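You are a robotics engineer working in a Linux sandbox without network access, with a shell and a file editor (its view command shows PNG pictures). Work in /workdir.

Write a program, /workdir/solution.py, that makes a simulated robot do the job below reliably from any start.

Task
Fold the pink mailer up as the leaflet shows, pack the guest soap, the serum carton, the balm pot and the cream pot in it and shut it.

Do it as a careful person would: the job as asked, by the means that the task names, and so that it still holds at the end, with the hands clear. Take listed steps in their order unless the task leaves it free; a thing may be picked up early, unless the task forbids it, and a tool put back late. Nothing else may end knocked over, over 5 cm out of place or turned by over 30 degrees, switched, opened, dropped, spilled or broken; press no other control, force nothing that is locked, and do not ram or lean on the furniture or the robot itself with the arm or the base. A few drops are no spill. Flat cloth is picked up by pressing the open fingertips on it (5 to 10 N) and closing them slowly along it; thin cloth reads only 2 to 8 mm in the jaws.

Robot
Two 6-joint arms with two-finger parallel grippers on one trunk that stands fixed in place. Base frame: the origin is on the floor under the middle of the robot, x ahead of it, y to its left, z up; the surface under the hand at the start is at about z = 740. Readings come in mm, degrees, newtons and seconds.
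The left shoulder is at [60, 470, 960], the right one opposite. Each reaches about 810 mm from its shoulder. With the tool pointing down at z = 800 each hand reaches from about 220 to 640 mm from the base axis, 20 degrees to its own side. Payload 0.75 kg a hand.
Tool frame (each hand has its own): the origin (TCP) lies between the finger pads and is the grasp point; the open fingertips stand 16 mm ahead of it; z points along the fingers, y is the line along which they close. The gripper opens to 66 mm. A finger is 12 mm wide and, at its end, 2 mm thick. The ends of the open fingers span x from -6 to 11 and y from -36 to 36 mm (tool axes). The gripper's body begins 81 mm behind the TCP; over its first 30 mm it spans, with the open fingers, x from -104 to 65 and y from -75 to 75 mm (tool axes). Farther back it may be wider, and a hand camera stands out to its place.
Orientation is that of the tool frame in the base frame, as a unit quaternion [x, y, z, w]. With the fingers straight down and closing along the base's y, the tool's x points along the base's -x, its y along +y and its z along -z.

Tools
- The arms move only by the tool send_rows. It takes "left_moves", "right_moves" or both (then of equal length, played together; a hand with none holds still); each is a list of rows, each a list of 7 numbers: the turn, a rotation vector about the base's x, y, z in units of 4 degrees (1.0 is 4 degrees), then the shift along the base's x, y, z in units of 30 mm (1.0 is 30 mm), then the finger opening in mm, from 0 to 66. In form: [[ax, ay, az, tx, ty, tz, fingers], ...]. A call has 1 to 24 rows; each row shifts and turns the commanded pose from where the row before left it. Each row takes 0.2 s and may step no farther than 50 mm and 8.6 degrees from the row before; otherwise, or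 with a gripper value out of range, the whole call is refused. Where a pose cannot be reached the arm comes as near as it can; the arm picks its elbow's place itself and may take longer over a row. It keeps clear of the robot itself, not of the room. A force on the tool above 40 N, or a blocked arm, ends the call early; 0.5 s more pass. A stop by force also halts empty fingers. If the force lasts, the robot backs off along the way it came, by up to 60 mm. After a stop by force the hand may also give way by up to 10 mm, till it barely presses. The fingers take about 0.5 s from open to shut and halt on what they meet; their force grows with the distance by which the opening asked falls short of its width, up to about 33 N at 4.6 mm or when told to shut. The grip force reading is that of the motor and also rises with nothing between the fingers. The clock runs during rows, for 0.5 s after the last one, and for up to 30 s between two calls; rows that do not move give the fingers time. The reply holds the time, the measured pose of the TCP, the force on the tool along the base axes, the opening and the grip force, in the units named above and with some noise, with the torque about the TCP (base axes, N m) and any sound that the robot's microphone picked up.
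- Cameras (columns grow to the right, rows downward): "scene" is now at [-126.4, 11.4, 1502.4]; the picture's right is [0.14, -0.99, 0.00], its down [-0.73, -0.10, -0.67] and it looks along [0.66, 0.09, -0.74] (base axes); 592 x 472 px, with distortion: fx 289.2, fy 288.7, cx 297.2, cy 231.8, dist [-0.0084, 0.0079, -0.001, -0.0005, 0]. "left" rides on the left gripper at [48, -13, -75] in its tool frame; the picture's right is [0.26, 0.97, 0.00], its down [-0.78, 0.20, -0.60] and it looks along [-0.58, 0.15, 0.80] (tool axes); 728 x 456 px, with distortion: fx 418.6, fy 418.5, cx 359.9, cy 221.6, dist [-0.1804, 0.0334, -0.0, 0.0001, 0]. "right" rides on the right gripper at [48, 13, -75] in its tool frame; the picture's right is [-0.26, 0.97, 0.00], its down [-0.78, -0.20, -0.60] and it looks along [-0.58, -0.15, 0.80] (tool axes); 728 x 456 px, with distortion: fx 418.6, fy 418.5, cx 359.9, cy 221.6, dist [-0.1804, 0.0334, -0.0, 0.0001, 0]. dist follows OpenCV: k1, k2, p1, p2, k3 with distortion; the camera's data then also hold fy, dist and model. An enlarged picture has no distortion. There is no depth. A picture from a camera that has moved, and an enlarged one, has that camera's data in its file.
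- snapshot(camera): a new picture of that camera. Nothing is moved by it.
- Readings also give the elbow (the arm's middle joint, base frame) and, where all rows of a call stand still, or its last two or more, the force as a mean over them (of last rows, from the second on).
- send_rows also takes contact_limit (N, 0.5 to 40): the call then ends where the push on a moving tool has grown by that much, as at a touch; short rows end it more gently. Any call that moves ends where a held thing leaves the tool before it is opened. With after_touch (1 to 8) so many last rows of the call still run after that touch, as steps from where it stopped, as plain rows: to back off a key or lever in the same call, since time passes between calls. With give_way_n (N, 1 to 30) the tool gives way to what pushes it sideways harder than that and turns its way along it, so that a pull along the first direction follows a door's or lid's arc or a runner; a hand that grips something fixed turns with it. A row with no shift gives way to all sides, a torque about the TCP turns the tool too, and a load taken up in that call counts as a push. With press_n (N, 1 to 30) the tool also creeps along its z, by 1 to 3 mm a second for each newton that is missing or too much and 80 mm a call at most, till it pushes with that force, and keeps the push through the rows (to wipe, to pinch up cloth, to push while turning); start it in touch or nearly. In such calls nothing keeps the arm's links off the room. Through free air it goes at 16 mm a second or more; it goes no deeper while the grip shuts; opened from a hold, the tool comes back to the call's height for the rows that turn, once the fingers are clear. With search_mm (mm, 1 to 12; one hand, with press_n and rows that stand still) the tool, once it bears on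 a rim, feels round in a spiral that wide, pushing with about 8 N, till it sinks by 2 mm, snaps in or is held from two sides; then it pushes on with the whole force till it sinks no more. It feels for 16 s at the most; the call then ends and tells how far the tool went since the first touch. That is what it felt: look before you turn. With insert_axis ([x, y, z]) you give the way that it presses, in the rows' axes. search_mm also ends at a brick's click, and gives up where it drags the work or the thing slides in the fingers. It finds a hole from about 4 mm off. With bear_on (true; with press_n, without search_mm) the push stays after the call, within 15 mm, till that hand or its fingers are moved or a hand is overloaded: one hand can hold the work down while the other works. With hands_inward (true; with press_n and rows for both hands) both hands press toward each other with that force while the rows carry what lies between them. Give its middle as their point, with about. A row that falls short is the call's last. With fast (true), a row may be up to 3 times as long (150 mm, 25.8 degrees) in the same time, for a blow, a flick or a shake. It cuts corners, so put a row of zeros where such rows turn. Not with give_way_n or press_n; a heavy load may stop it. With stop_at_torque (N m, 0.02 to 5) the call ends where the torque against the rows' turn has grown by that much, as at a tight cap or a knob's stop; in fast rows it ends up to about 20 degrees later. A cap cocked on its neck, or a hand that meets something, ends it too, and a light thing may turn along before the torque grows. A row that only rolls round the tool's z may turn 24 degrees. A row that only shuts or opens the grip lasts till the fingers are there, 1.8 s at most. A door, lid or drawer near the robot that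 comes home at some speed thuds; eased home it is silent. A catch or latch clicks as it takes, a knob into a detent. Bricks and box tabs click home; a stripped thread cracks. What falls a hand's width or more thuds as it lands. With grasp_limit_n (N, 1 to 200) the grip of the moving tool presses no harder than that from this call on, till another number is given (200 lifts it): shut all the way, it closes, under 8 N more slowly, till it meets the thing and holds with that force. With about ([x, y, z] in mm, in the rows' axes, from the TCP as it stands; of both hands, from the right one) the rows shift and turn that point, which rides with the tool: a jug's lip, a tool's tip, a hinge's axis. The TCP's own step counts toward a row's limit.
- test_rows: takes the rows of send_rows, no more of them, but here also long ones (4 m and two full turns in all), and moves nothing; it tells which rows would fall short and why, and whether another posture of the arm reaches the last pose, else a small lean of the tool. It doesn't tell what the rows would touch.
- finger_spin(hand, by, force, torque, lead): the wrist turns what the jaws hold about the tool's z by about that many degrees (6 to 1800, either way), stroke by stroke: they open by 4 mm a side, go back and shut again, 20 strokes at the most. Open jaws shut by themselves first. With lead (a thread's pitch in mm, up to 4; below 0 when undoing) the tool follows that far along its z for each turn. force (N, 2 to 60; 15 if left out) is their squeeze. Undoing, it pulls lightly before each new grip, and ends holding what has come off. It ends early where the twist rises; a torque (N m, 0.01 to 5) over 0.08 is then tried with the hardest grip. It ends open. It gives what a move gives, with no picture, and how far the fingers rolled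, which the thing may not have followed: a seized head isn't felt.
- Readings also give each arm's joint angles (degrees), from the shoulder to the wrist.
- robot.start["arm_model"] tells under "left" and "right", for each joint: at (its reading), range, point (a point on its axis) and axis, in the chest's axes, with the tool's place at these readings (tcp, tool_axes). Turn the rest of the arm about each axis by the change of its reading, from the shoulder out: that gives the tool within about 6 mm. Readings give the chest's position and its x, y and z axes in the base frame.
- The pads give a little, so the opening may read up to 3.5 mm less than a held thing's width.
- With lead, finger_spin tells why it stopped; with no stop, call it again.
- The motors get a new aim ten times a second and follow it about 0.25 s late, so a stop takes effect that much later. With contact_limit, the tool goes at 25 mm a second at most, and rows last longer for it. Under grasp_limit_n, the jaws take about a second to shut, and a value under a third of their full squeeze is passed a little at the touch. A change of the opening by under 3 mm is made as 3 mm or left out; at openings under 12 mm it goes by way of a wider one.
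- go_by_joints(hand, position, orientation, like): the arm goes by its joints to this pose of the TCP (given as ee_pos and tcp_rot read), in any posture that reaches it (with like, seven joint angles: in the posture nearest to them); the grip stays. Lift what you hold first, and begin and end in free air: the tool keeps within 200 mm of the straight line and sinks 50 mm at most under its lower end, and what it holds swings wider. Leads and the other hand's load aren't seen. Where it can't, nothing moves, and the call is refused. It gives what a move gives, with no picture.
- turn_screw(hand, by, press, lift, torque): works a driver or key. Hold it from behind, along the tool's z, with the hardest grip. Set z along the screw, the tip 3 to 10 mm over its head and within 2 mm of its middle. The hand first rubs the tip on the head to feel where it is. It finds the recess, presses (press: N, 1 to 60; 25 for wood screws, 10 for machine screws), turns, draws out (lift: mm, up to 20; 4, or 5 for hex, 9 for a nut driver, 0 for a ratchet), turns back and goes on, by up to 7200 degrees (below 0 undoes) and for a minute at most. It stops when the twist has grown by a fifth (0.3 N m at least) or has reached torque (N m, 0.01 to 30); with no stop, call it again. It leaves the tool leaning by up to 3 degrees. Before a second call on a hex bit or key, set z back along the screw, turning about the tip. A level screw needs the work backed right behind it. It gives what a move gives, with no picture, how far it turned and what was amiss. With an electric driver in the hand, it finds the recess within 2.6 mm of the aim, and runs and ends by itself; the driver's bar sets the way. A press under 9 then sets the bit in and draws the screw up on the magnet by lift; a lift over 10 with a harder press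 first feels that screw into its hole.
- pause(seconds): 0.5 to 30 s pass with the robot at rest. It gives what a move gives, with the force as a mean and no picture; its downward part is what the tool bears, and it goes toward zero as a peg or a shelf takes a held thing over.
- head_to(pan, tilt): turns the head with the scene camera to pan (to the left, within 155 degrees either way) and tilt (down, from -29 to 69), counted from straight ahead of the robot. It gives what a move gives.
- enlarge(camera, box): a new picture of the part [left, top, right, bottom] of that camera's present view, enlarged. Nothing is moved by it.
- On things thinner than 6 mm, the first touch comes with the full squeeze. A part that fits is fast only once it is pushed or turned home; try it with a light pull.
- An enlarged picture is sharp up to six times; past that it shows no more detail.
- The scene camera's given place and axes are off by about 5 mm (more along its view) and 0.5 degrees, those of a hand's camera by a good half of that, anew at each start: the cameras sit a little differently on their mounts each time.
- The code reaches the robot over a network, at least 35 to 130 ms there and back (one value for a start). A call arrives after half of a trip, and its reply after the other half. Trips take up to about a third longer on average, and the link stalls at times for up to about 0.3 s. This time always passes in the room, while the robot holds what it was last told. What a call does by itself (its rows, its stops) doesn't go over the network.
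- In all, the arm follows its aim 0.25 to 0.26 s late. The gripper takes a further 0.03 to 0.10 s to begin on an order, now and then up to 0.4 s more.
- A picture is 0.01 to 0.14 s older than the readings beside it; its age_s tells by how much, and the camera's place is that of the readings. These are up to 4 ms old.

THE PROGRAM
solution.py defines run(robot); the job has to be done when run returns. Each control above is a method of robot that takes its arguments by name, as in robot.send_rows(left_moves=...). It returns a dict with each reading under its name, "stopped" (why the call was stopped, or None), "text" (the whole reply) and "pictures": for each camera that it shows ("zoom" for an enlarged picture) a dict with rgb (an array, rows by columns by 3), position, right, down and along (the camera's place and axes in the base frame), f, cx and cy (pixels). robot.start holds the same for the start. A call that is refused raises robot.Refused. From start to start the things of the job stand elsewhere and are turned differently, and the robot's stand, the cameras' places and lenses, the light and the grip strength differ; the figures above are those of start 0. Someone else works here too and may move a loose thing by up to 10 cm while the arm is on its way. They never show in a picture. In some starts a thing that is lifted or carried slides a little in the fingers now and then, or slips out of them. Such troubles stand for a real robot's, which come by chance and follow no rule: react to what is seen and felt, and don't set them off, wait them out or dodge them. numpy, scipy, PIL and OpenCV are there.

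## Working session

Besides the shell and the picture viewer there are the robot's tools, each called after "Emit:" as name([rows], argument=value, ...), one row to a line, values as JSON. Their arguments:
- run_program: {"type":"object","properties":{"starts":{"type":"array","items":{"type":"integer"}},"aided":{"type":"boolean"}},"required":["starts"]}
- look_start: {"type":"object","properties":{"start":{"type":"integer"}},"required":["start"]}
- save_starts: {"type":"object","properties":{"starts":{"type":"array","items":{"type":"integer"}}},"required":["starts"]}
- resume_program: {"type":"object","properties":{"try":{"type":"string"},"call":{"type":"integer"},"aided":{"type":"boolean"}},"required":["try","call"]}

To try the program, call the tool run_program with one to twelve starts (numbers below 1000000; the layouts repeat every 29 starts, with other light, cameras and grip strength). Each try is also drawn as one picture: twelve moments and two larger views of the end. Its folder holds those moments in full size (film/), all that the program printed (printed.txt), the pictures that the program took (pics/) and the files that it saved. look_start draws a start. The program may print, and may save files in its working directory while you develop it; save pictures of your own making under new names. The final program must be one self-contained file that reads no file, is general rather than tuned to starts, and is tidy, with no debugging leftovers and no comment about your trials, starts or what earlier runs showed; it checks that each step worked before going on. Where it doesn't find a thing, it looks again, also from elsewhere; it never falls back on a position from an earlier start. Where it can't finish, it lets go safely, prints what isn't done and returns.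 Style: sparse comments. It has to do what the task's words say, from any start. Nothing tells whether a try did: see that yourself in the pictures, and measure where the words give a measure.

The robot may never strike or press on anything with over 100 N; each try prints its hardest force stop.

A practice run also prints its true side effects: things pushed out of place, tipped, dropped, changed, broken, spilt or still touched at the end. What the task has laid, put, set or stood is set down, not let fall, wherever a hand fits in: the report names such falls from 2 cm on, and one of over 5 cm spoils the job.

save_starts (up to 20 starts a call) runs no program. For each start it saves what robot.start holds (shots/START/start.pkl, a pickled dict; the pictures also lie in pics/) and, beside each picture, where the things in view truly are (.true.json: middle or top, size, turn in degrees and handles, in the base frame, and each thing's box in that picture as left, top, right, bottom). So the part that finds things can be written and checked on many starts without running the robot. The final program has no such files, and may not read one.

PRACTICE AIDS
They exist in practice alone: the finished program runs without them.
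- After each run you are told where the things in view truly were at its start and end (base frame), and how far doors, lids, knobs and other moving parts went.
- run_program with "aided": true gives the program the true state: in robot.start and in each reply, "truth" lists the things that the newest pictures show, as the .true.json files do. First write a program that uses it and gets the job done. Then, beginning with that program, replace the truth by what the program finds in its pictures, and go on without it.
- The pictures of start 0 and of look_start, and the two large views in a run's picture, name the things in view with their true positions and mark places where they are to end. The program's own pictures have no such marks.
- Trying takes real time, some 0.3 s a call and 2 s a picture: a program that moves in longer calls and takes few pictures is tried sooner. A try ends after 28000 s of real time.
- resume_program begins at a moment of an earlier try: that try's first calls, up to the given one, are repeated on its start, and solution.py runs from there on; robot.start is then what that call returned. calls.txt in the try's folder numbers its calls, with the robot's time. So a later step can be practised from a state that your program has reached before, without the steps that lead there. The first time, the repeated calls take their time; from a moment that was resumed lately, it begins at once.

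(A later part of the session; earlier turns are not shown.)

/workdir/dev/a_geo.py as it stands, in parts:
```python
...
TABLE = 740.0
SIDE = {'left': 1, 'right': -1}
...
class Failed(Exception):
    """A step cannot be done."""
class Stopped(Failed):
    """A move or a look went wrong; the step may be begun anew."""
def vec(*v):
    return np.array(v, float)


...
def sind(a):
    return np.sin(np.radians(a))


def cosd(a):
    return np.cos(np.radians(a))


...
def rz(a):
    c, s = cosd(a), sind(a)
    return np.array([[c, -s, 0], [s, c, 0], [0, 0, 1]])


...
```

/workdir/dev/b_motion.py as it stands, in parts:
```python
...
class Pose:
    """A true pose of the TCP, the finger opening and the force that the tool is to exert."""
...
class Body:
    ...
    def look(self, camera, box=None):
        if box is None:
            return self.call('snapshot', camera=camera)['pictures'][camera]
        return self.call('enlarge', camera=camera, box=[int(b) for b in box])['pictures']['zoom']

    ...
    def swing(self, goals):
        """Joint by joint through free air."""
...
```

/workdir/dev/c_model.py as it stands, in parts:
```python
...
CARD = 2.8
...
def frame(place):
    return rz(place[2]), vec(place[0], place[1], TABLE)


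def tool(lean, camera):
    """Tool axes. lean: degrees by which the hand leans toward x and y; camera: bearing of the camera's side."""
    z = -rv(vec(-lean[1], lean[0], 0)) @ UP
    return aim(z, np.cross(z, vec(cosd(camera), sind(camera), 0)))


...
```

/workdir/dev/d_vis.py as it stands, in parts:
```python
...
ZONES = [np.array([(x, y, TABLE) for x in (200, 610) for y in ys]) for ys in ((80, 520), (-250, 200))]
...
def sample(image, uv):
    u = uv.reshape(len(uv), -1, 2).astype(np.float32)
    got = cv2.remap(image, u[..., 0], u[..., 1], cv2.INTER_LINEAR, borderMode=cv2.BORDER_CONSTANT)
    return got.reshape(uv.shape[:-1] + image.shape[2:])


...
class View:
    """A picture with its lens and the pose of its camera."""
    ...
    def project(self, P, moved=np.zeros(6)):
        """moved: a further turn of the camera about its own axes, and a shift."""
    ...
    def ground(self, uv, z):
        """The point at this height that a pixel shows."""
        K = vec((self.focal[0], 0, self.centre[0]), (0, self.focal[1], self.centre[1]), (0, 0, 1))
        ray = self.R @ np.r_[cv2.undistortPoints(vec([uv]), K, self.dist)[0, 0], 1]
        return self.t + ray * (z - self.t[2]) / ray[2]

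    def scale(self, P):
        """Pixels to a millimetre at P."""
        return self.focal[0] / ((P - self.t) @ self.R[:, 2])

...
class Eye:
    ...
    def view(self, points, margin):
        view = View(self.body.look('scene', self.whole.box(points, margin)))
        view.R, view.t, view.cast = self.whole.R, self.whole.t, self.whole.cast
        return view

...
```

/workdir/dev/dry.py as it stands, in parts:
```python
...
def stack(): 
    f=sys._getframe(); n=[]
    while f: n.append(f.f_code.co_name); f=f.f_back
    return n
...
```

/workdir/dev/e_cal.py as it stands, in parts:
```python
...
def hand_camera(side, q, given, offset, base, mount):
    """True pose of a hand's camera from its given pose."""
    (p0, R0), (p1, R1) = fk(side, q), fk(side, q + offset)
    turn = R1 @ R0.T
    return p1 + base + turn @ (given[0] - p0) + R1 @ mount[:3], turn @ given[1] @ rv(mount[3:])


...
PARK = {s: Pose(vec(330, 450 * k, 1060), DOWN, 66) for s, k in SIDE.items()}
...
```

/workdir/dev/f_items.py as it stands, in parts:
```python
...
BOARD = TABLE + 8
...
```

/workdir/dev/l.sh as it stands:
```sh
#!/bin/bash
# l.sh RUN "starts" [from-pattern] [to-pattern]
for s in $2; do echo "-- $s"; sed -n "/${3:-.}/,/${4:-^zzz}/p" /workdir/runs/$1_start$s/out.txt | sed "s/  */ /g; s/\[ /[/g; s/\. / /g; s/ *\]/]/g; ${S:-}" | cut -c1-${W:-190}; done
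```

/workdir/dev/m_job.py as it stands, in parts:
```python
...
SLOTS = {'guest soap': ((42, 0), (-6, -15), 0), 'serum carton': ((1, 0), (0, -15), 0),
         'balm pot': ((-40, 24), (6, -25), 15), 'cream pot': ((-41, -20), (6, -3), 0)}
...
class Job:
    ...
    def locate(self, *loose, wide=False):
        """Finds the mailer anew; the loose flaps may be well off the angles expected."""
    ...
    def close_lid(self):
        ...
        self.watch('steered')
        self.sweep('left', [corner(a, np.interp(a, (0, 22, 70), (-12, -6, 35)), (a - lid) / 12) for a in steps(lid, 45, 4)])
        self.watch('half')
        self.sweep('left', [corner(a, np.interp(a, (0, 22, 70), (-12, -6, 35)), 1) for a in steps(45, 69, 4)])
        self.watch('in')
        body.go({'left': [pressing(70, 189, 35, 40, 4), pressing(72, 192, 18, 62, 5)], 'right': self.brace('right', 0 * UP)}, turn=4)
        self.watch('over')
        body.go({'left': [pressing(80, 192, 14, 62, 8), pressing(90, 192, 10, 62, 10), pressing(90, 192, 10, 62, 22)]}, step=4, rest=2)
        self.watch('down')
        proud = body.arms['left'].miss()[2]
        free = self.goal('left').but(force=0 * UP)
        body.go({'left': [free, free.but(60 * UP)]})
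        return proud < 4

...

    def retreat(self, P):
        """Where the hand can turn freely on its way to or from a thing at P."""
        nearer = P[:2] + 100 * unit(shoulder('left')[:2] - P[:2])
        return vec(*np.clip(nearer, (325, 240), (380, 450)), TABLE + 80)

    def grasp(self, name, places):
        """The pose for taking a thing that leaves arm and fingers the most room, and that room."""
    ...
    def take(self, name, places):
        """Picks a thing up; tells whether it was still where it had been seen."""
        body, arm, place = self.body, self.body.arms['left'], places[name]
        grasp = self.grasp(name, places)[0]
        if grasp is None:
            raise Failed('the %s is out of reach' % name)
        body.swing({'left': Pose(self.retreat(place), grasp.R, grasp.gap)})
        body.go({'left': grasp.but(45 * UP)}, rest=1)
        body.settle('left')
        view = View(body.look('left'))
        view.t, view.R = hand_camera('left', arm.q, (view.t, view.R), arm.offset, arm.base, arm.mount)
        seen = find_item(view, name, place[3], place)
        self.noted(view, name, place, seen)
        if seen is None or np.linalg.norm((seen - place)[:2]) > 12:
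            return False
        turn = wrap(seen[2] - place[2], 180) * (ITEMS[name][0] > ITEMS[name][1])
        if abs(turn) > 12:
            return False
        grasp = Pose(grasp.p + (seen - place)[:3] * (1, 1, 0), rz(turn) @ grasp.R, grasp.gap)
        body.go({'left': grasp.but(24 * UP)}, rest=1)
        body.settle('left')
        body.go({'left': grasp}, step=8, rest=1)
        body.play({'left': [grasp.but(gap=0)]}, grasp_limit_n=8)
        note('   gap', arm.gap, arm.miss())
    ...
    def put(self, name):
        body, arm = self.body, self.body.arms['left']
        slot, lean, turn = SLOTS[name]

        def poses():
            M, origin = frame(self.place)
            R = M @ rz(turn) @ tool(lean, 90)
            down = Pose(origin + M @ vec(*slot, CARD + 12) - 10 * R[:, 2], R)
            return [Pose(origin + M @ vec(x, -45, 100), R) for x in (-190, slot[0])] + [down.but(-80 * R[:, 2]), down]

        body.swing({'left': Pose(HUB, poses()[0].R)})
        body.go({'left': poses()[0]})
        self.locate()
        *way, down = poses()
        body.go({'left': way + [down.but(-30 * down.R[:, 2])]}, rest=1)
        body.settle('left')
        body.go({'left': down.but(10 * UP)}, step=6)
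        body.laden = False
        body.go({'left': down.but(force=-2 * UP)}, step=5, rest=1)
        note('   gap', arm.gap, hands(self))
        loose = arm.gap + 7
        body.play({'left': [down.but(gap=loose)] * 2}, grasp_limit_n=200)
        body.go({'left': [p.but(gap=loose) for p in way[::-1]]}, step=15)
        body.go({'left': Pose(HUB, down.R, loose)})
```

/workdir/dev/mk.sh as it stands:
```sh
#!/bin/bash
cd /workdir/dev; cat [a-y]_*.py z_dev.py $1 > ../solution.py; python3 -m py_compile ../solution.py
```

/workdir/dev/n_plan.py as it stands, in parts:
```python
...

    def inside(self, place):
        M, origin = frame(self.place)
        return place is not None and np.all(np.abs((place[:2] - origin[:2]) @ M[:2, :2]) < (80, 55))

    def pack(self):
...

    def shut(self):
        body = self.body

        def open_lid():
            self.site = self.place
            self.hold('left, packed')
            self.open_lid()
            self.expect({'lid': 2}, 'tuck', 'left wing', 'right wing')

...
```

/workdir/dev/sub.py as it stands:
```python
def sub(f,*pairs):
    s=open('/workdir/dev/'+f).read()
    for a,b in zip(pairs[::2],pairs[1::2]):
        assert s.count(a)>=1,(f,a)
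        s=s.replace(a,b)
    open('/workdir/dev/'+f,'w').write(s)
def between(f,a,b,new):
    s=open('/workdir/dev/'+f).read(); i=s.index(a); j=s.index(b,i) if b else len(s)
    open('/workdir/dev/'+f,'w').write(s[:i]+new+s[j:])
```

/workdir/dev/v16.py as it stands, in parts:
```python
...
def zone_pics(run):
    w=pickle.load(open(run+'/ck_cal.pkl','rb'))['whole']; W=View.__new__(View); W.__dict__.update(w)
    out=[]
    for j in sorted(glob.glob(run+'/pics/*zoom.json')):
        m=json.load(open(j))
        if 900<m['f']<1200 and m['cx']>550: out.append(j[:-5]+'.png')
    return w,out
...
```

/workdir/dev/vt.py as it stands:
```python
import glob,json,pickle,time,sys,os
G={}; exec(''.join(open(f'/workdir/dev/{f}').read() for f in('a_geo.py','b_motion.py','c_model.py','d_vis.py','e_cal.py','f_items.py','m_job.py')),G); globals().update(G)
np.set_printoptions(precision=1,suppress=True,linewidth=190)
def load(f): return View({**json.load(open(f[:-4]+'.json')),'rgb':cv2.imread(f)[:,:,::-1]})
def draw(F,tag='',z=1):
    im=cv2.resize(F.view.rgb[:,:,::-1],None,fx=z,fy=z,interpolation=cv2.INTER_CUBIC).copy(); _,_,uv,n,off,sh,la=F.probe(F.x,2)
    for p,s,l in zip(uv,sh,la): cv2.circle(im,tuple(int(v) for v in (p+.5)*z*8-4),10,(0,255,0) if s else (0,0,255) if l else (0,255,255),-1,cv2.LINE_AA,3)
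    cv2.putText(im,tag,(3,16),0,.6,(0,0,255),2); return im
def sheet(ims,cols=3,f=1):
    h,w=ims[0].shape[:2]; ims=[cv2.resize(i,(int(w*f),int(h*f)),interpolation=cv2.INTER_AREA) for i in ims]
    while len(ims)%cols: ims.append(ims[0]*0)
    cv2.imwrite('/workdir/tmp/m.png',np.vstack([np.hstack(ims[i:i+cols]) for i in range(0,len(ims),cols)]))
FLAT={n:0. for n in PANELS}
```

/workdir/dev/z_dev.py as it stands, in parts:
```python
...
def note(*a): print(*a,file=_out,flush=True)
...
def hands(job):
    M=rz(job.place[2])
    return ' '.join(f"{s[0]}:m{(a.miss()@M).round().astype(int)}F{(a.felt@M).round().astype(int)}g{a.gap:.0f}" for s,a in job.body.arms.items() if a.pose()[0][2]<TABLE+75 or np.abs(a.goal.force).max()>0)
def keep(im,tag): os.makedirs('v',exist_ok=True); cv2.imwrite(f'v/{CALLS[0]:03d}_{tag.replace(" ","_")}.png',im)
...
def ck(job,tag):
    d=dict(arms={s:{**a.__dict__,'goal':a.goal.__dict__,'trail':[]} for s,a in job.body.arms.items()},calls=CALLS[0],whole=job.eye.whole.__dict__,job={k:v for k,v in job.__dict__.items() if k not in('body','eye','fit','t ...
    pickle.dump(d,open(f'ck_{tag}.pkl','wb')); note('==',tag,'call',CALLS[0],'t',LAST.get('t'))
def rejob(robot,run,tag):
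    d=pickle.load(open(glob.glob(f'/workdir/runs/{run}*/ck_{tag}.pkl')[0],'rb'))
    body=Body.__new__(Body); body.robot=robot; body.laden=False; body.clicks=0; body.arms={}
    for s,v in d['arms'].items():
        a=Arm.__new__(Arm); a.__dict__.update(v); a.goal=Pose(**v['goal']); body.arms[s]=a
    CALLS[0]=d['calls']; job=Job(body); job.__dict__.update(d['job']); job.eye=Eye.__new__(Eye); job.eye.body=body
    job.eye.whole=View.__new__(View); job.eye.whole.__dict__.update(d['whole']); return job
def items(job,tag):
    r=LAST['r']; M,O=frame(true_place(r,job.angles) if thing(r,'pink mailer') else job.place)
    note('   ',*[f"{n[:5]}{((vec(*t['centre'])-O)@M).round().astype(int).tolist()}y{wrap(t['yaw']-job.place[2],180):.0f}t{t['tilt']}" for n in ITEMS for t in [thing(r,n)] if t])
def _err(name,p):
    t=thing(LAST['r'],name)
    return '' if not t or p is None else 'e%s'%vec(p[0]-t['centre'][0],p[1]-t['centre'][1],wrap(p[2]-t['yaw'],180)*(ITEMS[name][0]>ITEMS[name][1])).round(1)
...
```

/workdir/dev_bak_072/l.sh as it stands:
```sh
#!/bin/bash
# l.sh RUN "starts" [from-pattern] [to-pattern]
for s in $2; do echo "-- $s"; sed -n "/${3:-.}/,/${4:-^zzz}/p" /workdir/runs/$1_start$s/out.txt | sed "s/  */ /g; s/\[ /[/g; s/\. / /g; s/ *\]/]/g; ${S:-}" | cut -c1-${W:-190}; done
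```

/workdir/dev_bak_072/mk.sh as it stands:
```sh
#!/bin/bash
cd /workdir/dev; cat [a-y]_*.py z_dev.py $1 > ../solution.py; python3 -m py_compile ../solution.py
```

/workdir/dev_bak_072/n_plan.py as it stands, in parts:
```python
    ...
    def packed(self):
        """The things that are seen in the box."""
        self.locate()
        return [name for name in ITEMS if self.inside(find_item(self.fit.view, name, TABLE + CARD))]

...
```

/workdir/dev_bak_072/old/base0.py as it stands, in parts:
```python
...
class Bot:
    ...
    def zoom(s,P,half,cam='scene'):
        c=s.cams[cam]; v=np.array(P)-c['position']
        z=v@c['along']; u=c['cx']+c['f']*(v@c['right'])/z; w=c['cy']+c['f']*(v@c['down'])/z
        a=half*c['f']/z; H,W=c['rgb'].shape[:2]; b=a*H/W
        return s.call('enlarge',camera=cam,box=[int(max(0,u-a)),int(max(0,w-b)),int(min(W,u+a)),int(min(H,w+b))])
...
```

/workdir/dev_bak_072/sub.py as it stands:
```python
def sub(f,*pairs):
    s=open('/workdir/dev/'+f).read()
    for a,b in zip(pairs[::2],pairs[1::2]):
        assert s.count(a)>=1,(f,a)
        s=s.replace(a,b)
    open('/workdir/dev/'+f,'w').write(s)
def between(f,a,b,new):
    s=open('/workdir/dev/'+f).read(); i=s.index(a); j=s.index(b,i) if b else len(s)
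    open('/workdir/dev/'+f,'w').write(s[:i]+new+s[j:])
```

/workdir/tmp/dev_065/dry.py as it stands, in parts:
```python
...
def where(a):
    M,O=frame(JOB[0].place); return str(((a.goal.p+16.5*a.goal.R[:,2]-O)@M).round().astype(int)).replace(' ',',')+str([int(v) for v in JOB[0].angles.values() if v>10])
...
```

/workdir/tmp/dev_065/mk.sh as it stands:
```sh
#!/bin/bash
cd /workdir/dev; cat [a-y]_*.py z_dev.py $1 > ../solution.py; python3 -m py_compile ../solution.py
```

```bash
cd /workdir/dev; cp ../dev_bak_072/f_items.py /tmp/f_old.py; python3 - <<'E'
from sub import *
between('f_items.py',"# name: length","def survey",'''# name: length, width, height, depth of its coloured part, its hues
ITEMS = {'guest soap': (58, 38, 20, 20, (21, 41)), 'serum carton': (62, 22, 22, 22, (153, 189)),
         'balm pot': (40, 40, 18, 8, (41, 75)), 'cream pot': (38, 38, 22, 9, (248, 286))}


def oblong(name):
    return ITEMS[name][0] > ITEMS[name][1]


def footprint(name, place, parts=1):
    if oblong(name):
        rim = vec((1, 1), (1, -1), (-1, -1), (-1, 1))
        rim = np.vstack(np.linspace(rim, np.roll(rim, 1, 0), parts, endpoint=False))
    else:
        rim = np.c_[cosd(np.arange(0, 360, 15)), sind(np.arange(0, 360, 15))]
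    return place[:2] + rim * ITEMS[name][:2] / 2 @ rz(place[2])[:2, :2].T


def likeness(view, name):
    """1 on a thing's colour, about 0 on glare and in the dark, -1 elsewhere."""
    rgb = cv2.GaussianBlur((view.rgb / view.cast / 255).astype(np.float32), (0, 0), .8)
    h, s, v = np.moveaxis(cv2.cvtColor(rgb, cv2.COLOR_RGB2HSV), 2, 0)
    (low, high), h = ITEMS[name][4], h + 25 * (s * v - .38)
    match = np.clip(np.minimum(h - low, high - h) / 6 + .5, 0, 1) * np.clip((s - .12) / .12, 0, 1) * (v > .2)
    dark, glare = np.clip((.36 - v) / .08, 0, 1), np.clip((v - .7) / .1, 0, 1) * np.clip((.25 - s) / .1, 0, 1)
    return (match - (1 - match) * (1 - dark - 1.3 * glare)).astype(np.float32)


def find_item(view, name, floor, near=None):
    """x, y, yaw and floor of a thing that stands at this height; None if it isn't seen."""
    length, width, height, depth, _ = ITEMS[name]
    like = likeness(view, name)
    sums, strays = (np.pad(np.cumsum(image, 1), ((0, 0), (1, 0))) for image in (like, np.maximum(like - .3, 0)))

    def inside(place, image, grown=0):
        rim = footprint(name, place)
        rim += grown * (rim - place[:2]) / np.linalg.norm(rim - place[:2], axis=1)[:, None]
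        uv = view.project(np.vstack([np.c_[rim, np.full(len(rim), floor + height - d)] for d in (0, depth)]))
        a = cv2.convexHull(uv.astype(np.float32))[:, 0]
        b, rows = np.roll(a, -1, 0), np.arange(len(like))[:, None]
        crossing = (a[:, 1] <= rows) != (b[:, 1] <= rows)
        x = a[:, 0] + (rows - a[:, 1]) * (b - a)[:, 0] / np.where(crossing, (b - a)[:, 1], 1)
        x = np.clip(x + .5, 0, like.shape[1])[crossing].astype(np.float32).reshape(-1, 2)
        if not len(x):
            return 0, 1
        ends = sample(image, np.dstack([np.sort(x, 1), np.broadcast_to(rows, crossing.shape)[crossing].reshape(-1, 2)]))
        return (ends[:, 1] - ends[:, 0]).sum(), cv2.contourArea(a)

    found = []
    _, _, stats, centres = cv2.connectedComponentsWithStats(
        cv2.morphologyEx((like > .5).astype(np.uint8), cv2.MORPH_CLOSE, np.ones((3, 3))))
    for i in 1 + np.argsort(-stats[1:, 4])[:6]:
        P = view.ground(centres[i], floor + height - depth / 3)
        if not 150 < P[0] < 660 or not -340 < P[1] < 620 or near is not None and np.linalg.norm(P[:2] - near[:2]) > 45 \\
                or stats[i, 4] < .1 * length * width * view.scale(P) ** 2:
            continue
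        moves = np.vstack([np.zeros(3), np.eye(3), -np.eye(3)]) * (1, 1, 2 * oblong(name))
        place = max((vec(*P[:2], a) for a in range(0, 180, 12)), key=lambda p: inside(p, sums)[0])
        for step in (6, 6, 6, 3, 3, 3, 3, 1.5, 1.5, 1.5, 1.5, .7, .7, .7, .7, .3, .3, .3):
            place = max(place + step * moves, key=lambda p: inside(p, sums)[0])
        (score, area), spill = inside(place, sums), inside(place, strays, 9)[0] - inside(place, strays, 2)[0]
        found.append((np.r_[place, floor], (score - spill) / area))
    trace(name, [f[1] for f in found])
    return max(found + [(None, .15)], key=lambda f: f[1])[0]


def in_box(view, name, place):
    """Whether enough of a thing's colour shows between the mailer's walls."""
    M, origin = frame(place)
    grid = np.stack(np.meshgrid(np.arange(-80., 81), np.arange(-40., 51), [ITEMS[name][2] + CARD]), -1)
    trace(name, [np.sum(sample(likeness(view, name), view.project(origin + grid @ M.T)) > .5)])
    return np.sum(sample(likeness(view, name), view.project(origin + grid @ M.T)) > .5) > 150


''')
E
cat > v17.py <<'E'
from v16 import *
TR=[]; G['trace']=lambda n,m:TR.append((n,m))
def feat(v,P):
    hsv=cv2.cvtColor(cv2.GaussianBlur((v.rgb/v.cast/255).astype(np.float32),(0,0),.8),cv2.COLOR_RGB2HSV); u=v.project(P).astype(int); r=int(9*v.scale(P))
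    h,s,val=np.median(hsv[u[1]-r:u[1]+r,u[0]-r:u[0]+r].reshape(-1,3),0); return f'f{h+25*(s*val-.38):.0f}s{s:.2f}'
for run in sorted(glob.glob('/workdir/runs/'+sys.argv[1])):
    if not os.path.exists(run+'/ck_cal.pkl'): continue
    w,fs=zone_pics(run)
    for f in fs[:1]:
        v=load(f); v.R,v.t=w['R'],w['t']; v.cast=w.get('cast',v.cast); o=[]
        for n in ITEMS:
            p=find_item(v,n,BOARD); o.append(f"{n[:2]} {'/'.join('%.2f'%s for s in TR[-1][1] if s>0)} "+('NONE' if p is None else feat(v,vec(*p[:2],BOARD+ITEMS[n][2]))))
        print(run[-11:],'zone',*o)
    fs=sorted(glob.glob(run+'/v/*pack.png')+glob.glob(run+'/v/*packed.png'))
    for k in sorted({0,len(fs)-1}) if fs else ():
        d=pickle.load(open(fs[k].rsplit('_',1)[0]+'.pkl','rb'))
        for j in glob.glob(run+'/pics/*zoom.json'):
            m=json.load(open(j))
            if abs(m['cx']-d['picture']['cx'])+abs(m['cy']-d['picture']['cy'])+abs(m['age_s']-d['picture']['age_s'])<1e-6: f=j[:-5]+'.png'
        v=load(f); v.R,v.t,v.cast=d['R'],d['t'],w['cast']; M,O=frame(d['found'][0]); o=[]
        for n in ITEMS: in_box(v,n,d['found'][0]); o.append(f"{n[:2]} {TR[-1][1][0]} "+(feat(v,O+M@vec(*SLOTS[n][0],22)) if k else ''))
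        print(run[-11:],' box',*o)
E
export OMP_NUM_THREADS=1; python3 v17.py '07[2-3]*'
```

```text
/072_start0 zone gu 0.98 f33s0.33 se 0.94/0.05 f166s0.40 ba 0.97 f59s0.78 cr 0.73 f279s0.18
/072_start0  box gu 0  se 0  ba 0  cr 0 
/072_start0  box gu 2141 f32s0.50 se 0 f354s0.29 ba 0 f351s0.33 cr 0 f352s0.32
/072_start1 zone gu 0.85 f32s0.23 se 0.06/0.91/0.22/0.09 f161s0.31 ba 1.00 f56s0.60 cr 0.45 f316s0.09
072_start10 zone gu 0.96 f37s0.47 se 0.96/0.05 f167s0.37 ba 0.99 f57s0.76 cr 0.93 f269s0.37
072_start10  box gu 0  se 0  ba 0  cr 0 
072_start10  box gu 2374 f30s0.52 se 1318 f169s0.39 ba 1058 f51s0.88 cr 962 f268s0.48
072_start20 zone gu 0.98 f32s0.32 se 0.98 f168s0.38 ba 0.99 f59s0.81 cr 0.91 f271s0.27
072_start26 zone gu 0.96 f37s0.34 se 0.12/0.16/0.98/0.26/0.22 f169s0.39 ba 1.00 f61s0.46 cr 0.95 f270s0.37
072_start26  box gu 0  se 0  ba 0  cr 0 
072_start26  box gu 2417 f35s0.49 se 1461 f172s0.40 ba 1289 f58s0.85 cr 906 f274s0.41
/072_start8 zone gu 0.98 f31s0.30 se 0.79 f162s0.31 ba 0.71 f43s0.42 cr 0.91 f268s0.32
/072_start8  box gu 0  se 0  ba 0  cr 0 
/072_start8  box gu 2400 f30s0.52 se 1242 f162s0.27 ba 1105 f51s0.87 cr 796 f271s0.39
/073_start1 zone gu 0.85 f32s0.23 se 0.08/0.90/0.04/0.23 f161s0.31 ba 1.00 f56s0.60 cr 0.45 f317s0.09
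/073_start1  box gu 0  se 0  ba 0  cr 0 
/073_start1  box gu 2305 f34s0.49 se 1316 f167s0.37 ba 1193 f54s0.86 cr 902 f273s0.43
/073_start2 zone gu 0.99 f36s0.44 se 0.73 f145s0.19 ba 0.98 f51s0.54 cr 0.90 f270s0.33
/073_start2  box gu 0  se 0  ba 0  cr 0 
/073_start2  box gu 2407 f31s0.51 se 1352 f168s0.33 ba 1108 f54s0.88 cr 833 f272s0.43
073_start20 zone gu 0.98 f32s0.32 se 0.97 f167s0.37 ba 0.99 f59s0.81 cr 0.91 f271s0.27
073_start20  box gu 0  se 0  ba 0  cr 0 
073_start20  box gu 2233 f32s0.51 se 1289 f169s0.37 ba 1170 f53s0.87 cr 844 f272s0.42
073_start28 zone gu 0.96 f35s0.38 se 0.98 f166s0.34 ba 0.99 f53s0.53 cr 0.96 f267s0.36
073_start28  box gu 0  se 0  ba 0  cr 0 
073_start28  box gu 2378 f33s0.51 se 1440 f171s0.36 ba 1228 f55s0.89 cr 946 f272s0.39
/073_start3 zone gu 0.71 f31s0.18 se 0.97 f166s0.32 ba 1.00 f56s0.65 cr 0.52 f282s0.07
/073_start3  box gu 0  se 0  ba 0  cr 0 
/073_start3  box gu 2404 f33s0.51 se 1345 f171s0.39 ba 1232 f54s0.87 cr 912 f272s0.44
/073_start4 zone gu 0.99 f31s0.33 se 0.93 f164s0.36 ba 0.66 f43s0.48 cr 0.91 f273s0.34
/073_start4  box gu 0  se 0  ba 0  cr 0 
/073_start4  box gu 2127 f30s0.52 se 1191 f163s0.29 ba 0 f352s0.34 cr 741 f275s0.41
/073_start6 zone gu 0.98 f33s0.37 se 0.88 f158s0.26 ba 0.99 f58s0.79 cr 0.50 f302s0.10
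/073_start6  box gu 0  se 0  ba 0  cr 0 
/073_start6  box gu 2335 f31s0.51 se 1241 f164s0.28 ba 1175 f51s0.85 cr 765 f272s0.41
/073_start7 zone gu 0.99 f35s0.41 se 0.69 f139s0.16 ba 0.89 f47s0.42 cr 0.90 f270s0.28
/073_start7  box gu 0  se 0  ba 0  cr 0 
/073_start7  box gu 2228 f32s0.51 se 1232 f164s0.33 ba 0 f352s0.33 cr 773 f274s0.40
```

```bash
cd /workdir/dev; python3 - <<'E'
from sub import *
sub('f_items.py',"(21, 41)","(21, 43)","(41, 75)","(37, 75)","(153, 189)","(145, 189)",
"    trace(name, [f[1] for f in found])\n","","    trace(name, [np.sum(sample(likeness(view, name), view.project(origin + grid @ M.T)) > .5)])\n","")
between('f_items.py',"def survey",None,'''def spot(view, name):
    """Where a thing stands, on the board or on the mat; None if it isn't seen."""
    place = find_item(view, name, BOARD)
    if place is not None:
        ring = place[:2] + 1.5 * (footprint(name, place, 6) - place[:2])
        if np.mean(sample(view.tone, view.project(np.c_[ring, np.full(len(ring), BOARD)])) < -.55) > .3:
            return find_item(view, name, TABLE)
    return place
''')
between('n_plan.py',"    def inside(self","    def shut",'''    def views(self):
        for zone in ZONES:
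            yield self.eye.view(zone, 0)
        for side, k in SIDE.items():
            self.body.swing({side: Pose(vec(340, 420 * k, 1010), tool((0, 0), 90 * k), 66)})
            view = self.hand_view(side)
            self.body.swing(PARK)
            yield view

    def survey(self, names):
        """Where these things stand outside the box; what the head does not see is sought with the hands."""
        places, (M, origin) = {}, frame(self.place)
        for view in self.views():
            for name in names:
                place = None if name in places else spot(view, name)
                if place is not None and np.any(np.abs((place[:2] - origin[:2]) @ M[:2, :2]) > (95, 58)):
                    places[name] = place
            if len(places) == len(names):
                break
        return places

    def pack(self):
        places = {}
        for _ in range(14):
            if not places:
                self.body.swing(PARK)
                self.locate('lid', 'left wing', 'right wing')
                items(self, 'packed')
                todo = [name for name in ITEMS if not in_box(self.fit.view, name, self.place)]
                if not todo:
                    return ck(self, 'packed')
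                places = self.survey(todo)
                self.surveyed(places)
                if not places:
                    raise Stopped('the %s is not to be seen' % todo[0])
            name = max(places, key=lambda n: min(self.grasp(n, places)[1], 5))
            if self.take(name, places):
                self.put(name)
                del places[name]
            else:
                places = {}
        raise Failed('the %s is not in the box' % todo[0])

''')
sub('m_job.py',"""        view = View(body.look('left'))
        view.t, view.R = hand_camera('left', arm.q, (view.t, view.R), arm.offset, arm.base, arm.mount)
""","        view = self.hand_view('left')\n",
"    def retreat(self, P):",'''    def hand_view(self, side):
        arm, view = self.body.arms[side], View(self.body.look(side))
        view.t, view.R = hand_camera(side, arm.q, (view.t, view.R), arm.offset, arm.base, arm.mount)
        return view

    def retreat(self, P):''',"(ITEMS[name][0] > ITEMS[name][1])","oblong(name)",
"        note('   gap', arm.gap, hands(self))\n","        self.watch('down')\n        body.look('left')\n")
E
cat > e3.py <<'E'
def run(robot):
    job=rejob(robot,'073_start20','wings'); WATCH.append('put')
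    job.body.swing(PARK); job.locate()
    for v in job.views():
        note('view',*[(n[:4],_err(n,spot(v,n))) for n in ITEMS]); keep(v.rgb[:,:,::-1],'views')
    places=job.survey(list(ITEMS))
    job.take('balm pot',places); job.put('balm pot'); job.locate(); items(job,'')
E
./mk.sh e3.py; grep "== wings" /workdir/runs/073_start*/out.txt; cat /workdir/runs/073_start2/printed.txt | tail -5; ls /workdir/runs/073_start2
```

```text
/workdir/runs/073_start1/out.txt:== wings call 378 t 720.0
/workdir/runs/073_start2/out.txt:== wings call 363 t 693.5
/workdir/runs/073_start20/out.txt:== wings call 375 t 730.9
/workdir/runs/073_start28/out.txt:== wings call 411 t 762.3
/workdir/runs/073_start3/out.txt:== wings call 395 t 722.0
/workdir/runs/073_start4/out.txt:== wings call 367 t 680.3
/workdir/runs/073_start6/out.txt:== wings call 367 t 690.4
/workdir/runs/073_start7/out.txt:== wings call 371 t 709.5
    return ck(self, 'packed')
  File "solution.py", line 1825, in ck
    pickle.dump(d,open(f'ck_{tag}.pkl','wb')); note('==',tag,'call',CALLS[0],'t',LAST.get('t'))
    ~~~~~~~~~~~^^^^^^^^^^^^^^^^^^^^^^^^^^^^^^
_pickle.PicklingError: Can't pickle <class '<run_path>.Pose'>: import of module '<run_path>' failed
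calls.txt
ck_back.pkl
ck_cal.pkl
ck_ears.pkl
ck_front.pkl
ck_left.pkl
ck_left_raised.pkl
ck_packed.pkl
ck_right.pkl
ck_right_raised.pkl
ck_wings.pkl
film
film.png
out.txt
pics
printed.txt
solution.py
v
```

Emit:
resume_program(try="073_start20", call=375, aided=true)

```text
start 20: the program ran to its end; ended at 793 s after 38 calls; force stops 0; side effects: none; picture: runs/074_start20/film.png
truly, at the start (base frame, mm): pink mailer middle [411.0, -124.0, 741.0], turned -116.0 degrees; guest soap middle [392.0, 300.0, 758.0], turned -98.0 degrees; pink mailer inside top [414.0, -126.0, 743.0], turned -116.0 degrees; serum carton middle [469.0, 194.0, 759.0], turned -107.0 degrees; balm pot middle [374.0, 209.0, 757.0], turned -92.0 degrees; cream pot middle [486.0, 283.0, 759.0], turned -114.0 degrees; pink mailer front wall middle [334.0, -88.0, 741.0], turned to 0.0 degrees (shut 90.0, open 0.0); pink mailer left front ear middle [384.0, 15.0, 741.0], turned to -0.0 degrees (shut 90.0, open 0.0); sample board middle [429.0, 246.0, 744.0], turned -102.0 degrees; pink mailer left outer wall middle [464.0, -14.0, 741.0], turned to -0.0 degrees (shut 90.0, open 0.0); pink mailer left wall top middle [478.0, 15.0, 741.0], turned to 0.0 degrees (shut 90.0, open 0.0); pink mailer right front ear middle [285.0, -192.0, 741.0], turned to -0.0 degrees (shut 90.0, open 0.0); pink mailer left inner wall middle [491.0, 44.0, 741.0], turned to 0.0 degrees (shut 90.0, open 0.0); pink mailer back wall middle [488.0, -161.0, 741.0], turned to -0.0 degrees (shut 90.0, open 0.0); pink mailer right outer wall middle [358.0, -235.0, 741.0], turned to -0.0 degrees (shut 90.0, open 0.0); pink mailer left back ear middle [536.0, -57.0, 741.0], turned to 0.0 degrees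 (shut 90.0, open 0.0)
truly, at the end (base frame, mm): pink mailer middle [357.0, -19.0, 741.0], turned -97.0 degrees; guest soap middle [432.0, 234.0, 758.0], turned -99.0 degrees; pink mailer inside top [361.0, -19.0, 743.0], turned -97.0 degrees; serum carton middle [469.0, 194.0, 759.0], turned -107.0 degrees; balm pot middle [381.0, 20.0, 752.0], turned -93.0 degrees; cream pot middle [486.0, 283.0, 759.0], turned -114.0 degrees; sample board middle [429.0, 246.0, 744.0], turned -102.0 degrees; pink mailer left front ear middle [336.0, 75.0, 769.0], turned to 89.5 degrees (shut 90.0, open 0.0); pink mailer left wall top middle [367.0, 71.0, 800.0], turned to 87.5 degrees (shut 90.0, open 0.0); pink mailer left outer wall middle [367.0, 74.0, 771.0], turned to 89.5 degrees (shut 90.0, open 0.0); pink mailer left inner wall middle [367.0, 67.0, 771.0], turned to 91.8 degrees (shut 90.0, open 0.0); pink mailer left back ear middle [399.0, 67.0, 770.0], turned to 89.5 degrees (shut 90.0, open 0.0); pink mailer left lid wing middle [403.0, 57.0, 856.0], turned to 94.5 degrees (shut 90.0, open 0.0); pink mailer front wall middle [301.0, -12.0, 770.0], turned to 90.0 degrees (shut 90.0, open 0.0); pink mailer lid middle [415.0, -25.0, 854.0], turned to -1.1 degrees (shut 90.0, open 0.0); pink mailer back wall middle [413.0, -25.0, 771.0], turned to 89.2 degrees (shut 90.0, open 0.0)
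truly, parts that move: pink mailer front wall turns from 90 (shut) to 0 (open) degrees: 0 at the start, 0 to 159.3 on the way, 90 at the end; pink mailer left front ear turns from 90 (shut) to 0 (open) degrees: -0 at the start, -72 to 172 on the way, 89.5 at the end; pink mailer left outer wall turns from 90 (shut) to 0 (open) degrees: -0 at the start, -0 to 90.5 on the way, 89.5 at the end; pink mailer left wall top turns from 90 (shut) to 0 (open) degrees: 0 at the start, 0 to 97.7 on the way, 87.5 at the end; pink mailer right front ear turns from 90 (shut) to 0 (open) degrees: -0 at the start, -72 to 157.8 on the way, 89.5 at the end; pink mailer left inner wall turns from 90 (shut) to 0 (open) degrees: 0 at the start, 0 to 110.9 on the way, 91.8 at the end; pink mailer back wall turns from 90 (shut) to 0 (open) degrees: -0 at the start, -0 to 156.7 on the way, 89.2 at the end; pink mailer right outer wall turns from 90 (shut) to 0 (open) degrees: -0 at the start, -0 to 90.5 on the way, 89.5 at the end
```

```bash
cd /workdir/dev; ./l.sh 074 20; ls ../runs/074_start20/v ../runs/074_start20/pics | grep png | tr '\n' ' '; python3 - <<'E'
import cv2,glob,numpy as np
R='/workdir/runs/074_start20/'
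fs=sorted(glob.glob(R+'v/*views.png'))[2:]+glob.glob(R+'v/*down.png')+sorted(glob.glob(R+'pics/*left.png'))[-1:]
ims=[cv2.resize(cv2.imread(f),(700,500)) for f in fs]
cv2.imwrite('/workdir/tmp/m.png',np.vstack([np.hstack(ims[:2]),np.hstack(ims[2:4])]))
E
```

```text
-- 20
377 run [356 -20 -97] e[0 -2.9 -0.6] 204-3 
view ('gues', 'e[4.3 -3.6 -1]') ('seru', 'e[3 -4.3 -0.4]') ('balm', 'e[3.4 -3.2 -0]') ('crea', 'e[4.1 -5.4 -0]')
view ('gues', '') ('seru', 'e[2.8 -4.1 -0.4]') ('balm', 'e[2.9 -4 -0]') ('crea', '')
view ('gues', 'e[9 -4.4 -1]') ('seru', 'e[8.1 -4.9 -2.6]') ('balm', 'e[7.7 -4.4 -0]') ('crea', 'e[8.7 -5.8 -0]')
view ('gues', '') ('seru', 'e[-232.1 -300.6 -28]') ('balm', 'e[5.3 4.1 -0]') ('crea', '')
393 hover balm pot [3.7 1.6 12] e[7.3 -1.6 -0]
 gap 38.8 [0.3 -2.3 -0.9]
403 put [356 -20 -97] e[0.1 -2.7 -0.9] 207-3 
 408 put down l:m[0 -1 0]F[-4 -3 4]g39
413 run [357 -22 -97] e[0.3 -2.8 -0.6] 210-3 
 guest[-260, 46, 18]y-2t0 serum[-224, 87, 19]y-10t0 balm [-41, 20, 12]y4t0 cream[-315, 94, 19]y-17t0
426_zoom.png 427_zoom.png 428_zoom.png 430_left.png 433_right.png 435_zoom.png 442_left.png 453_zoom.png 458_zoom.png 459_left.png 463_zoom.png 377_run.png 378_views.png 379_views.png 382_views.png 385_views.png 393_hover_balm_pot.png 403_put.png 408_put_down.png 413_run.png 
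```

View /workdir/tmp/m.png

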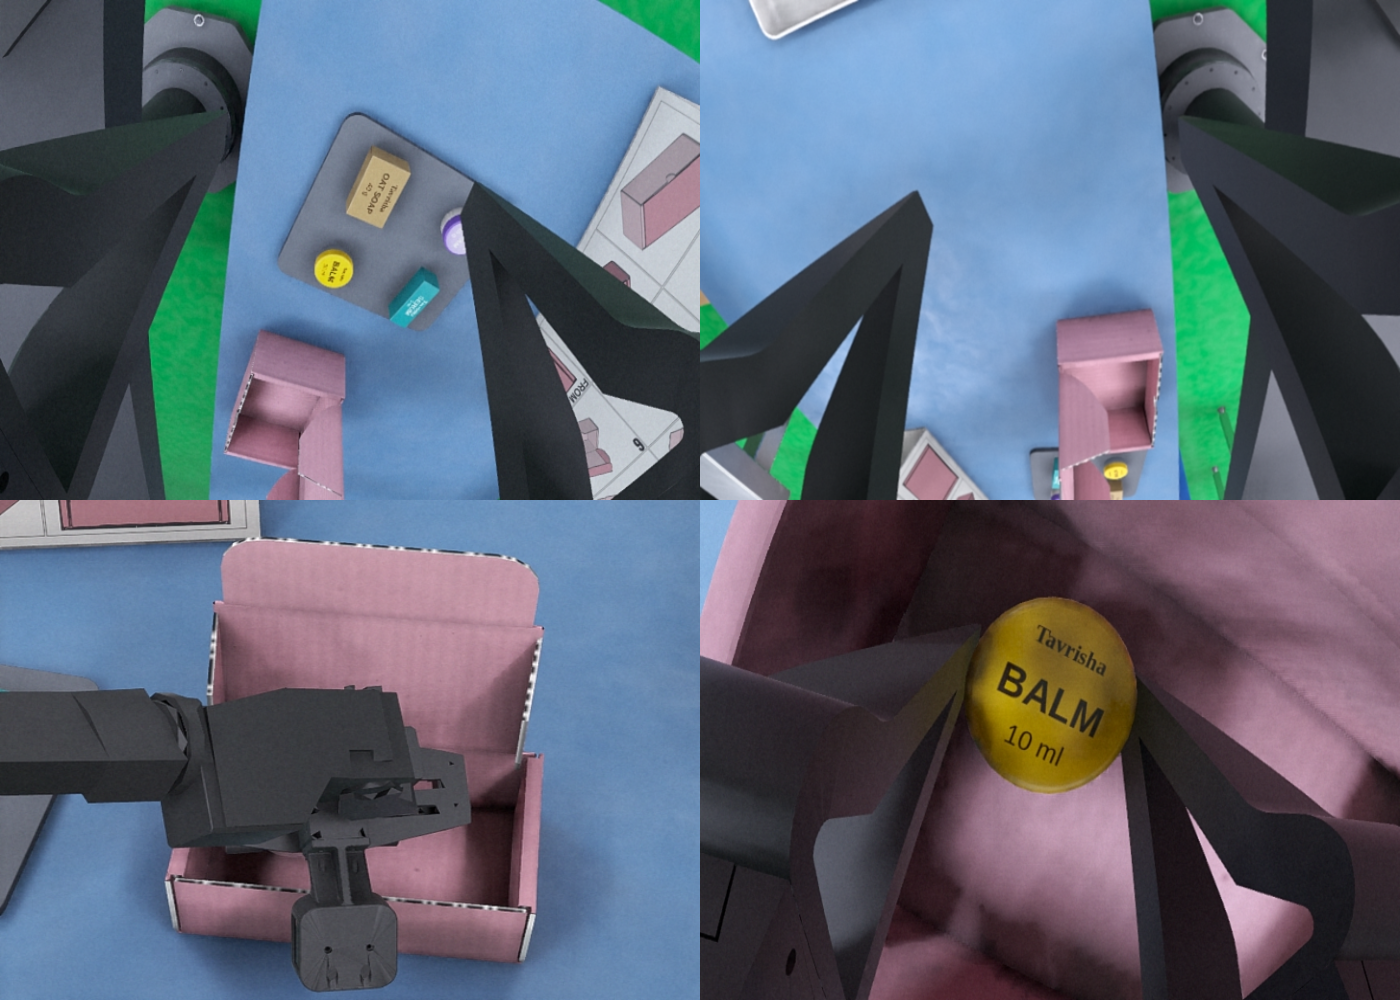

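```bash
cd /workdir/dev; cat > e3.py <<'E'
def run(robot):
    job=rejob(robot,'073_start20','wings'); WATCH.extend(['put','close_lid'])
    job.pack(); job.shut()
E
./mk.sh e3.py
```

```text
(no output)
```

Emit:
resume_program(try="073_start20", call=375, aided=true)

```text
start 20: the program ran to its end; ended at 994 s after 149 calls; force stops 0; side effects: none; picture: runs/075_start20/film.png
truly, at the start (base frame, mm): pink mailer middle [411.0, -124.0, 741.0], turned -116.0 degrees; guest soap middle [392.0, 300.0, 758.0], turned -98.0 degrees; pink mailer inside top [414.0, -126.0, 743.0], turned -116.0 degrees; serum carton middle [469.0, 194.0, 759.0], turned -107.0 degrees; balm pot middle [374.0, 209.0, 757.0], turned -92.0 degrees; cream pot middle [486.0, 283.0, 759.0], turned -114.0 degrees; pink mailer front wall middle [334.0, -88.0, 741.0], turned to 0.0 degrees (shut 90.0, open 0.0); pink mailer left front ear middle [384.0, 15.0, 741.0], turned to -0.0 degrees (shut 90.0, open 0.0); sample board middle [429.0, 246.0, 744.0], turned -102.0 degrees; pink mailer left outer wall middle [464.0, -14.0, 741.0], turned to -0.0 degrees (shut 90.0, open 0.0); pink mailer left wall top middle [478.0, 15.0, 741.0], turned to 0.0 degrees (shut 90.0, open 0.0); pink mailer right front ear middle [285.0, -192.0, 741.0], turned to -0.0 degrees (shut 90.0, open 0.0); pink mailer left inner wall middle [491.0, 44.0, 741.0], turned to 0.0 degrees (shut 90.0, open 0.0); pink mailer back wall middle [488.0, -161.0, 741.0], turned to -0.0 degrees (shut 90.0, open 0.0); pink mailer right outer wall middle [358.0, -235.0, 741.0], turned to -0.0 degrees (shut 90.0, open 0.0); pink mailer left back ear middle [536.0, -57.0, 741.0], turned to 0.0 degrees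 (shut 90.0, open 0.0)
truly, at the end (base frame, mm): pink mailer middle [347.0, -22.0, 741.0], turned -96.0 degrees; guest soap middle [340.0, -69.0, 753.0], turned 174.0 degrees; pink mailer inside top [351.0, -22.0, 743.0], turned -96.0 degrees; serum carton middle [347.0, -28.0, 754.0], turned 175.0 degrees; balm pot middle [371.0, 16.0, 752.0], turned -89.0 degrees; cream pot middle [330.0, 20.0, 754.0], turned -85.0 degrees; orange cloth middle [444.0, -573.0, 765.0], its own corners [[530.0, -548.0, 745.0], [512.0, -618.0, 745.0], [478.0, -615.0, 750.0], [383.0, -490.0, 745.0]], 26% lying open; cloth tray middle [460.0, -575.0, 752.0], turned -90.0 degrees; sample board middle [428.0, 247.0, 744.0], turned -103.0 degrees; pink mailer right wall top middle [337.0, -111.0, 800.0], turned to 88.3 degrees (shut 90.0, open 0.0); pink mailer right outer wall middle [337.0, -115.0, 771.0], turned to 89.5 degrees (shut 90.0, open 0.0); pink mailer right lid wing middle [336.0, -101.0, 786.0], turned to 94.4 degrees (shut 90.0, open 0.0); pink mailer right inner wall middle [338.0, -108.0, 771.0], turned to 91.0 degrees (shut 90.0, open 0.0); pink mailer right front ear middle [306.0, -108.0, 769.0], turned to 89.5 degrees (shut 90.0, open 0.0)
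truly, parts that move: pink mailer front wall turns from 90 (shut) to 0 (open) degrees: 0 at the start, 0 to 90 on the way, 89.3 at the end; pink mailer left front ear turns from 90 (shut) to 0 (open) degrees: -0 at the start, -0 to 89.5 on the way, 89.5 at the end; pink mailer left outer wall turns from 90 (shut) to 0 (open) degrees: -0 at the start, -0 to 89.5 on the way, 89.5 at the end; pink mailer left wall top turns from 90 (shut) to 0 (open) degrees: 0 at the start, 0 to 87.5 on the way, 87.5 at the end; pink mailer right front ear turns from 90 (shut) to 0 (open) degrees: -0 at the start, -0 to 89.5 on the way, 89.5 at the end; pink mailer left inner wall turns from 90 (shut) to 0 (open) degrees: 0 at the start, 0 to 91.8 on the way, 91.8 at the end; pink mailer back wall turns from 90 (shut) to 0 (open) degrees: -0 at the start, -0 to 91.3 on the way, 91 at the end; pink mailer right outer wall turns from 90 (shut) to 0 (open) degrees: -0 at the start, -0 to 89.5 on the way, 89.5 at the end
```

```bash
cd /workdir/dev; ./l.sh 075 20; python3 - <<'E'
import cv2,glob,numpy as np
R='/workdir/runs/075_start20/'
fs=sorted(glob.glob(R+'pics/*left.png')); print(fs)
ims=[cv2.resize(cv2.imread(f),(700,440)) for f in fs[1::2][-4:]]
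cv2.imwrite('/workdir/tmp/m.png',np.vstack([np.hstack(ims[:2]),np.hstack(ims[2:4])]))
E
```

```text
-- 20
377 pack [356 -20 -97] e[-0.1 -2.8 -0.5] 208-3 lid=1 Lwing=95 Rwing=95/95 
 guest[-319, -1, 18]y-1t0 serum[-223, 88, 19]y-10t0 balm [-227, -9, 17]y5t0 cream[-313, 94, 19]y-17t0
378 survey guest[396, 296, 81, 748]e[4.4 -3.5 -1]r23 serum[472, 190, 73, 748]e[3 -4.3 -0.2]r23 balm [377, 206, 36, 748]e[3.5 -3.3 -0]r28 cream[490, 278, 24, 748]e[4.1 -5.4 -0]r24
382 hover guest soap None 
384 pack [356 -20 -97] e[-0.3 -2.8 -0.6] 204-3 lid=1 Lwing=95 Rwing=95/95 
 guest[-258, 46, 18]y-2t0 serum[-223, 88, 19]y-10t0 balm [-227, -8, 17]y5t0 cream[-313, 94, 19]y-17t0
385 survey guest[436, 230, 79, 748]e[4 -4.1 -1.6]r22 serum[473, 190, 72, 748]e[3.5 -4.3 -1]r11 balm [377, 206, 36, 748]e[3.5 -3.2 -0]r28 cream[490, 278, 24, 748]e[4.1 -5.4 -0]r24
391 hover guest soap [3.3 0.3 0.8] e[7.3 -3.8 -0.8]
 gap 37.6 [-0.2 -0.2 -2.1]
401 put [356 -20 -97] e[-0.1 -2.9 -0.9] 209-3 
 406 put down l:m[1 -1 -1]F[-1 -1 4]g38
416 hover serum carton [3.4 -0.6 -0.6] e[6.9 -4.9 -0.6]
 gap 21.3 [-1.1 -0.5 -2.3]
427 put [356 -21 -97] e[0.2 -2.6 -0.7] 201-3 
 432 put down l:m[1 0 -1]F[0 1 0]g21
440 hover balm pot [2.6 2.6 -24] e[8 -1.6 -0]
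 gap 38.8 [0.3 1.5 -0.3]
449 put [355 -22 -97] e[-0 -2.8 -0.6] 214-3 
 453 put down l:m[3 3 9]F[-5 -4 11]g39
462 hover cream pot [3.4 -0.1 12] e[8.5 -5.5 -0]
 gap 36.0 [-3 -0.9 -1.5]
474 put [359 -27 -97] e[0.1 -3.1 -0.5] 215-3 
 481 put down l:m[-2 -1 -1]F[-2 -1 3]g36
488 pack [359 -27 -97] e[-0.4 -3.3 -0.5] 215-3 lid=2 Lwing=95 Rwing=95/94 
 guest[44, -2, 13]y-89t0 serum[5, -1, 14]y-89t0 balm [-41, 19, 12]y7t0 cream[-41, -21, 14]y11t0
== packed call 488 t 919.5
497 confirm [359 -28 -97] e[-0.2 -3.4 -0.4] 200-3 r:m[-2 1 1]F[-1 3 -2]g0
 crease_tuck held r:m[-2 1 2]F[-2 3 -2]g0
 crease_tuck turned l:m[-2 3 2]F[1 -1 3]g2 r:m[-2 -3 0]F[-1 3 0]g0
505 expect [363 -24 -97] e[-0.3 -3.1 -0.3] 165-1 lid=2/1 tuck=43/40 r:m[-1 2 2]F[-1 0 -1]g0
== tuck call 505 t 960.6
 511 close_lid steered tuck=128 lid=-2 l:m[-2 2 -1]F[-1 -4 2]g50 r:m[-2 -1 2]F[-1 2 0]g0
 513 close_lid half tuck=131 bk=91 lid=34 l:m[-1 5 4]F[1 2 4]g36 r:m[-2 -1 3]F[1 1 0]g0
 515 close_lid in tuck=130 bk=91 lid=62 l:m[-2 4 1]F[1 -2 4]g39 r:m[-4 -6 1]F[1 -1 1]g0
 517 close_lid over tuck=103 bk=91 lid=71 l:m[0 -1 -3]F[1 1 1]g63 r:m[0 2 0]F[1 0 -1]g0
 519 close_lid down tuck=88 lid=91 bk=91 l:m[-3 -2 -2]F[1 0 22]g63 r:m[0 2 0]F[-1 0 -1]g0
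524 expect [347 -25 -97] e[0.2 -2.9 -0.4] 174-3 lid=97~9 tuck=90~10 Lwing=90~10 Rwing=90/94~10 
== shut call 524 t 993.9
['/workdir/runs/075_start20/pics/431_left.png', '/workdir/runs/075_start20/pics/440_left.png', '/workdir/runs/075_start20/pics/457_left.png', '/workdir/runs/075_start20/pics/466_left.png', '/workdir/runs/075_start20/pics/484_left.png', '/workdir/runs/075_start20/pics/491_left.png', '/workdir/runs/075_start20/pics/505_left.png', '/workdir/runs/075_start20/pics/514_left.png', '/workdir/runs/075_start20/pics/535_left.png']
```

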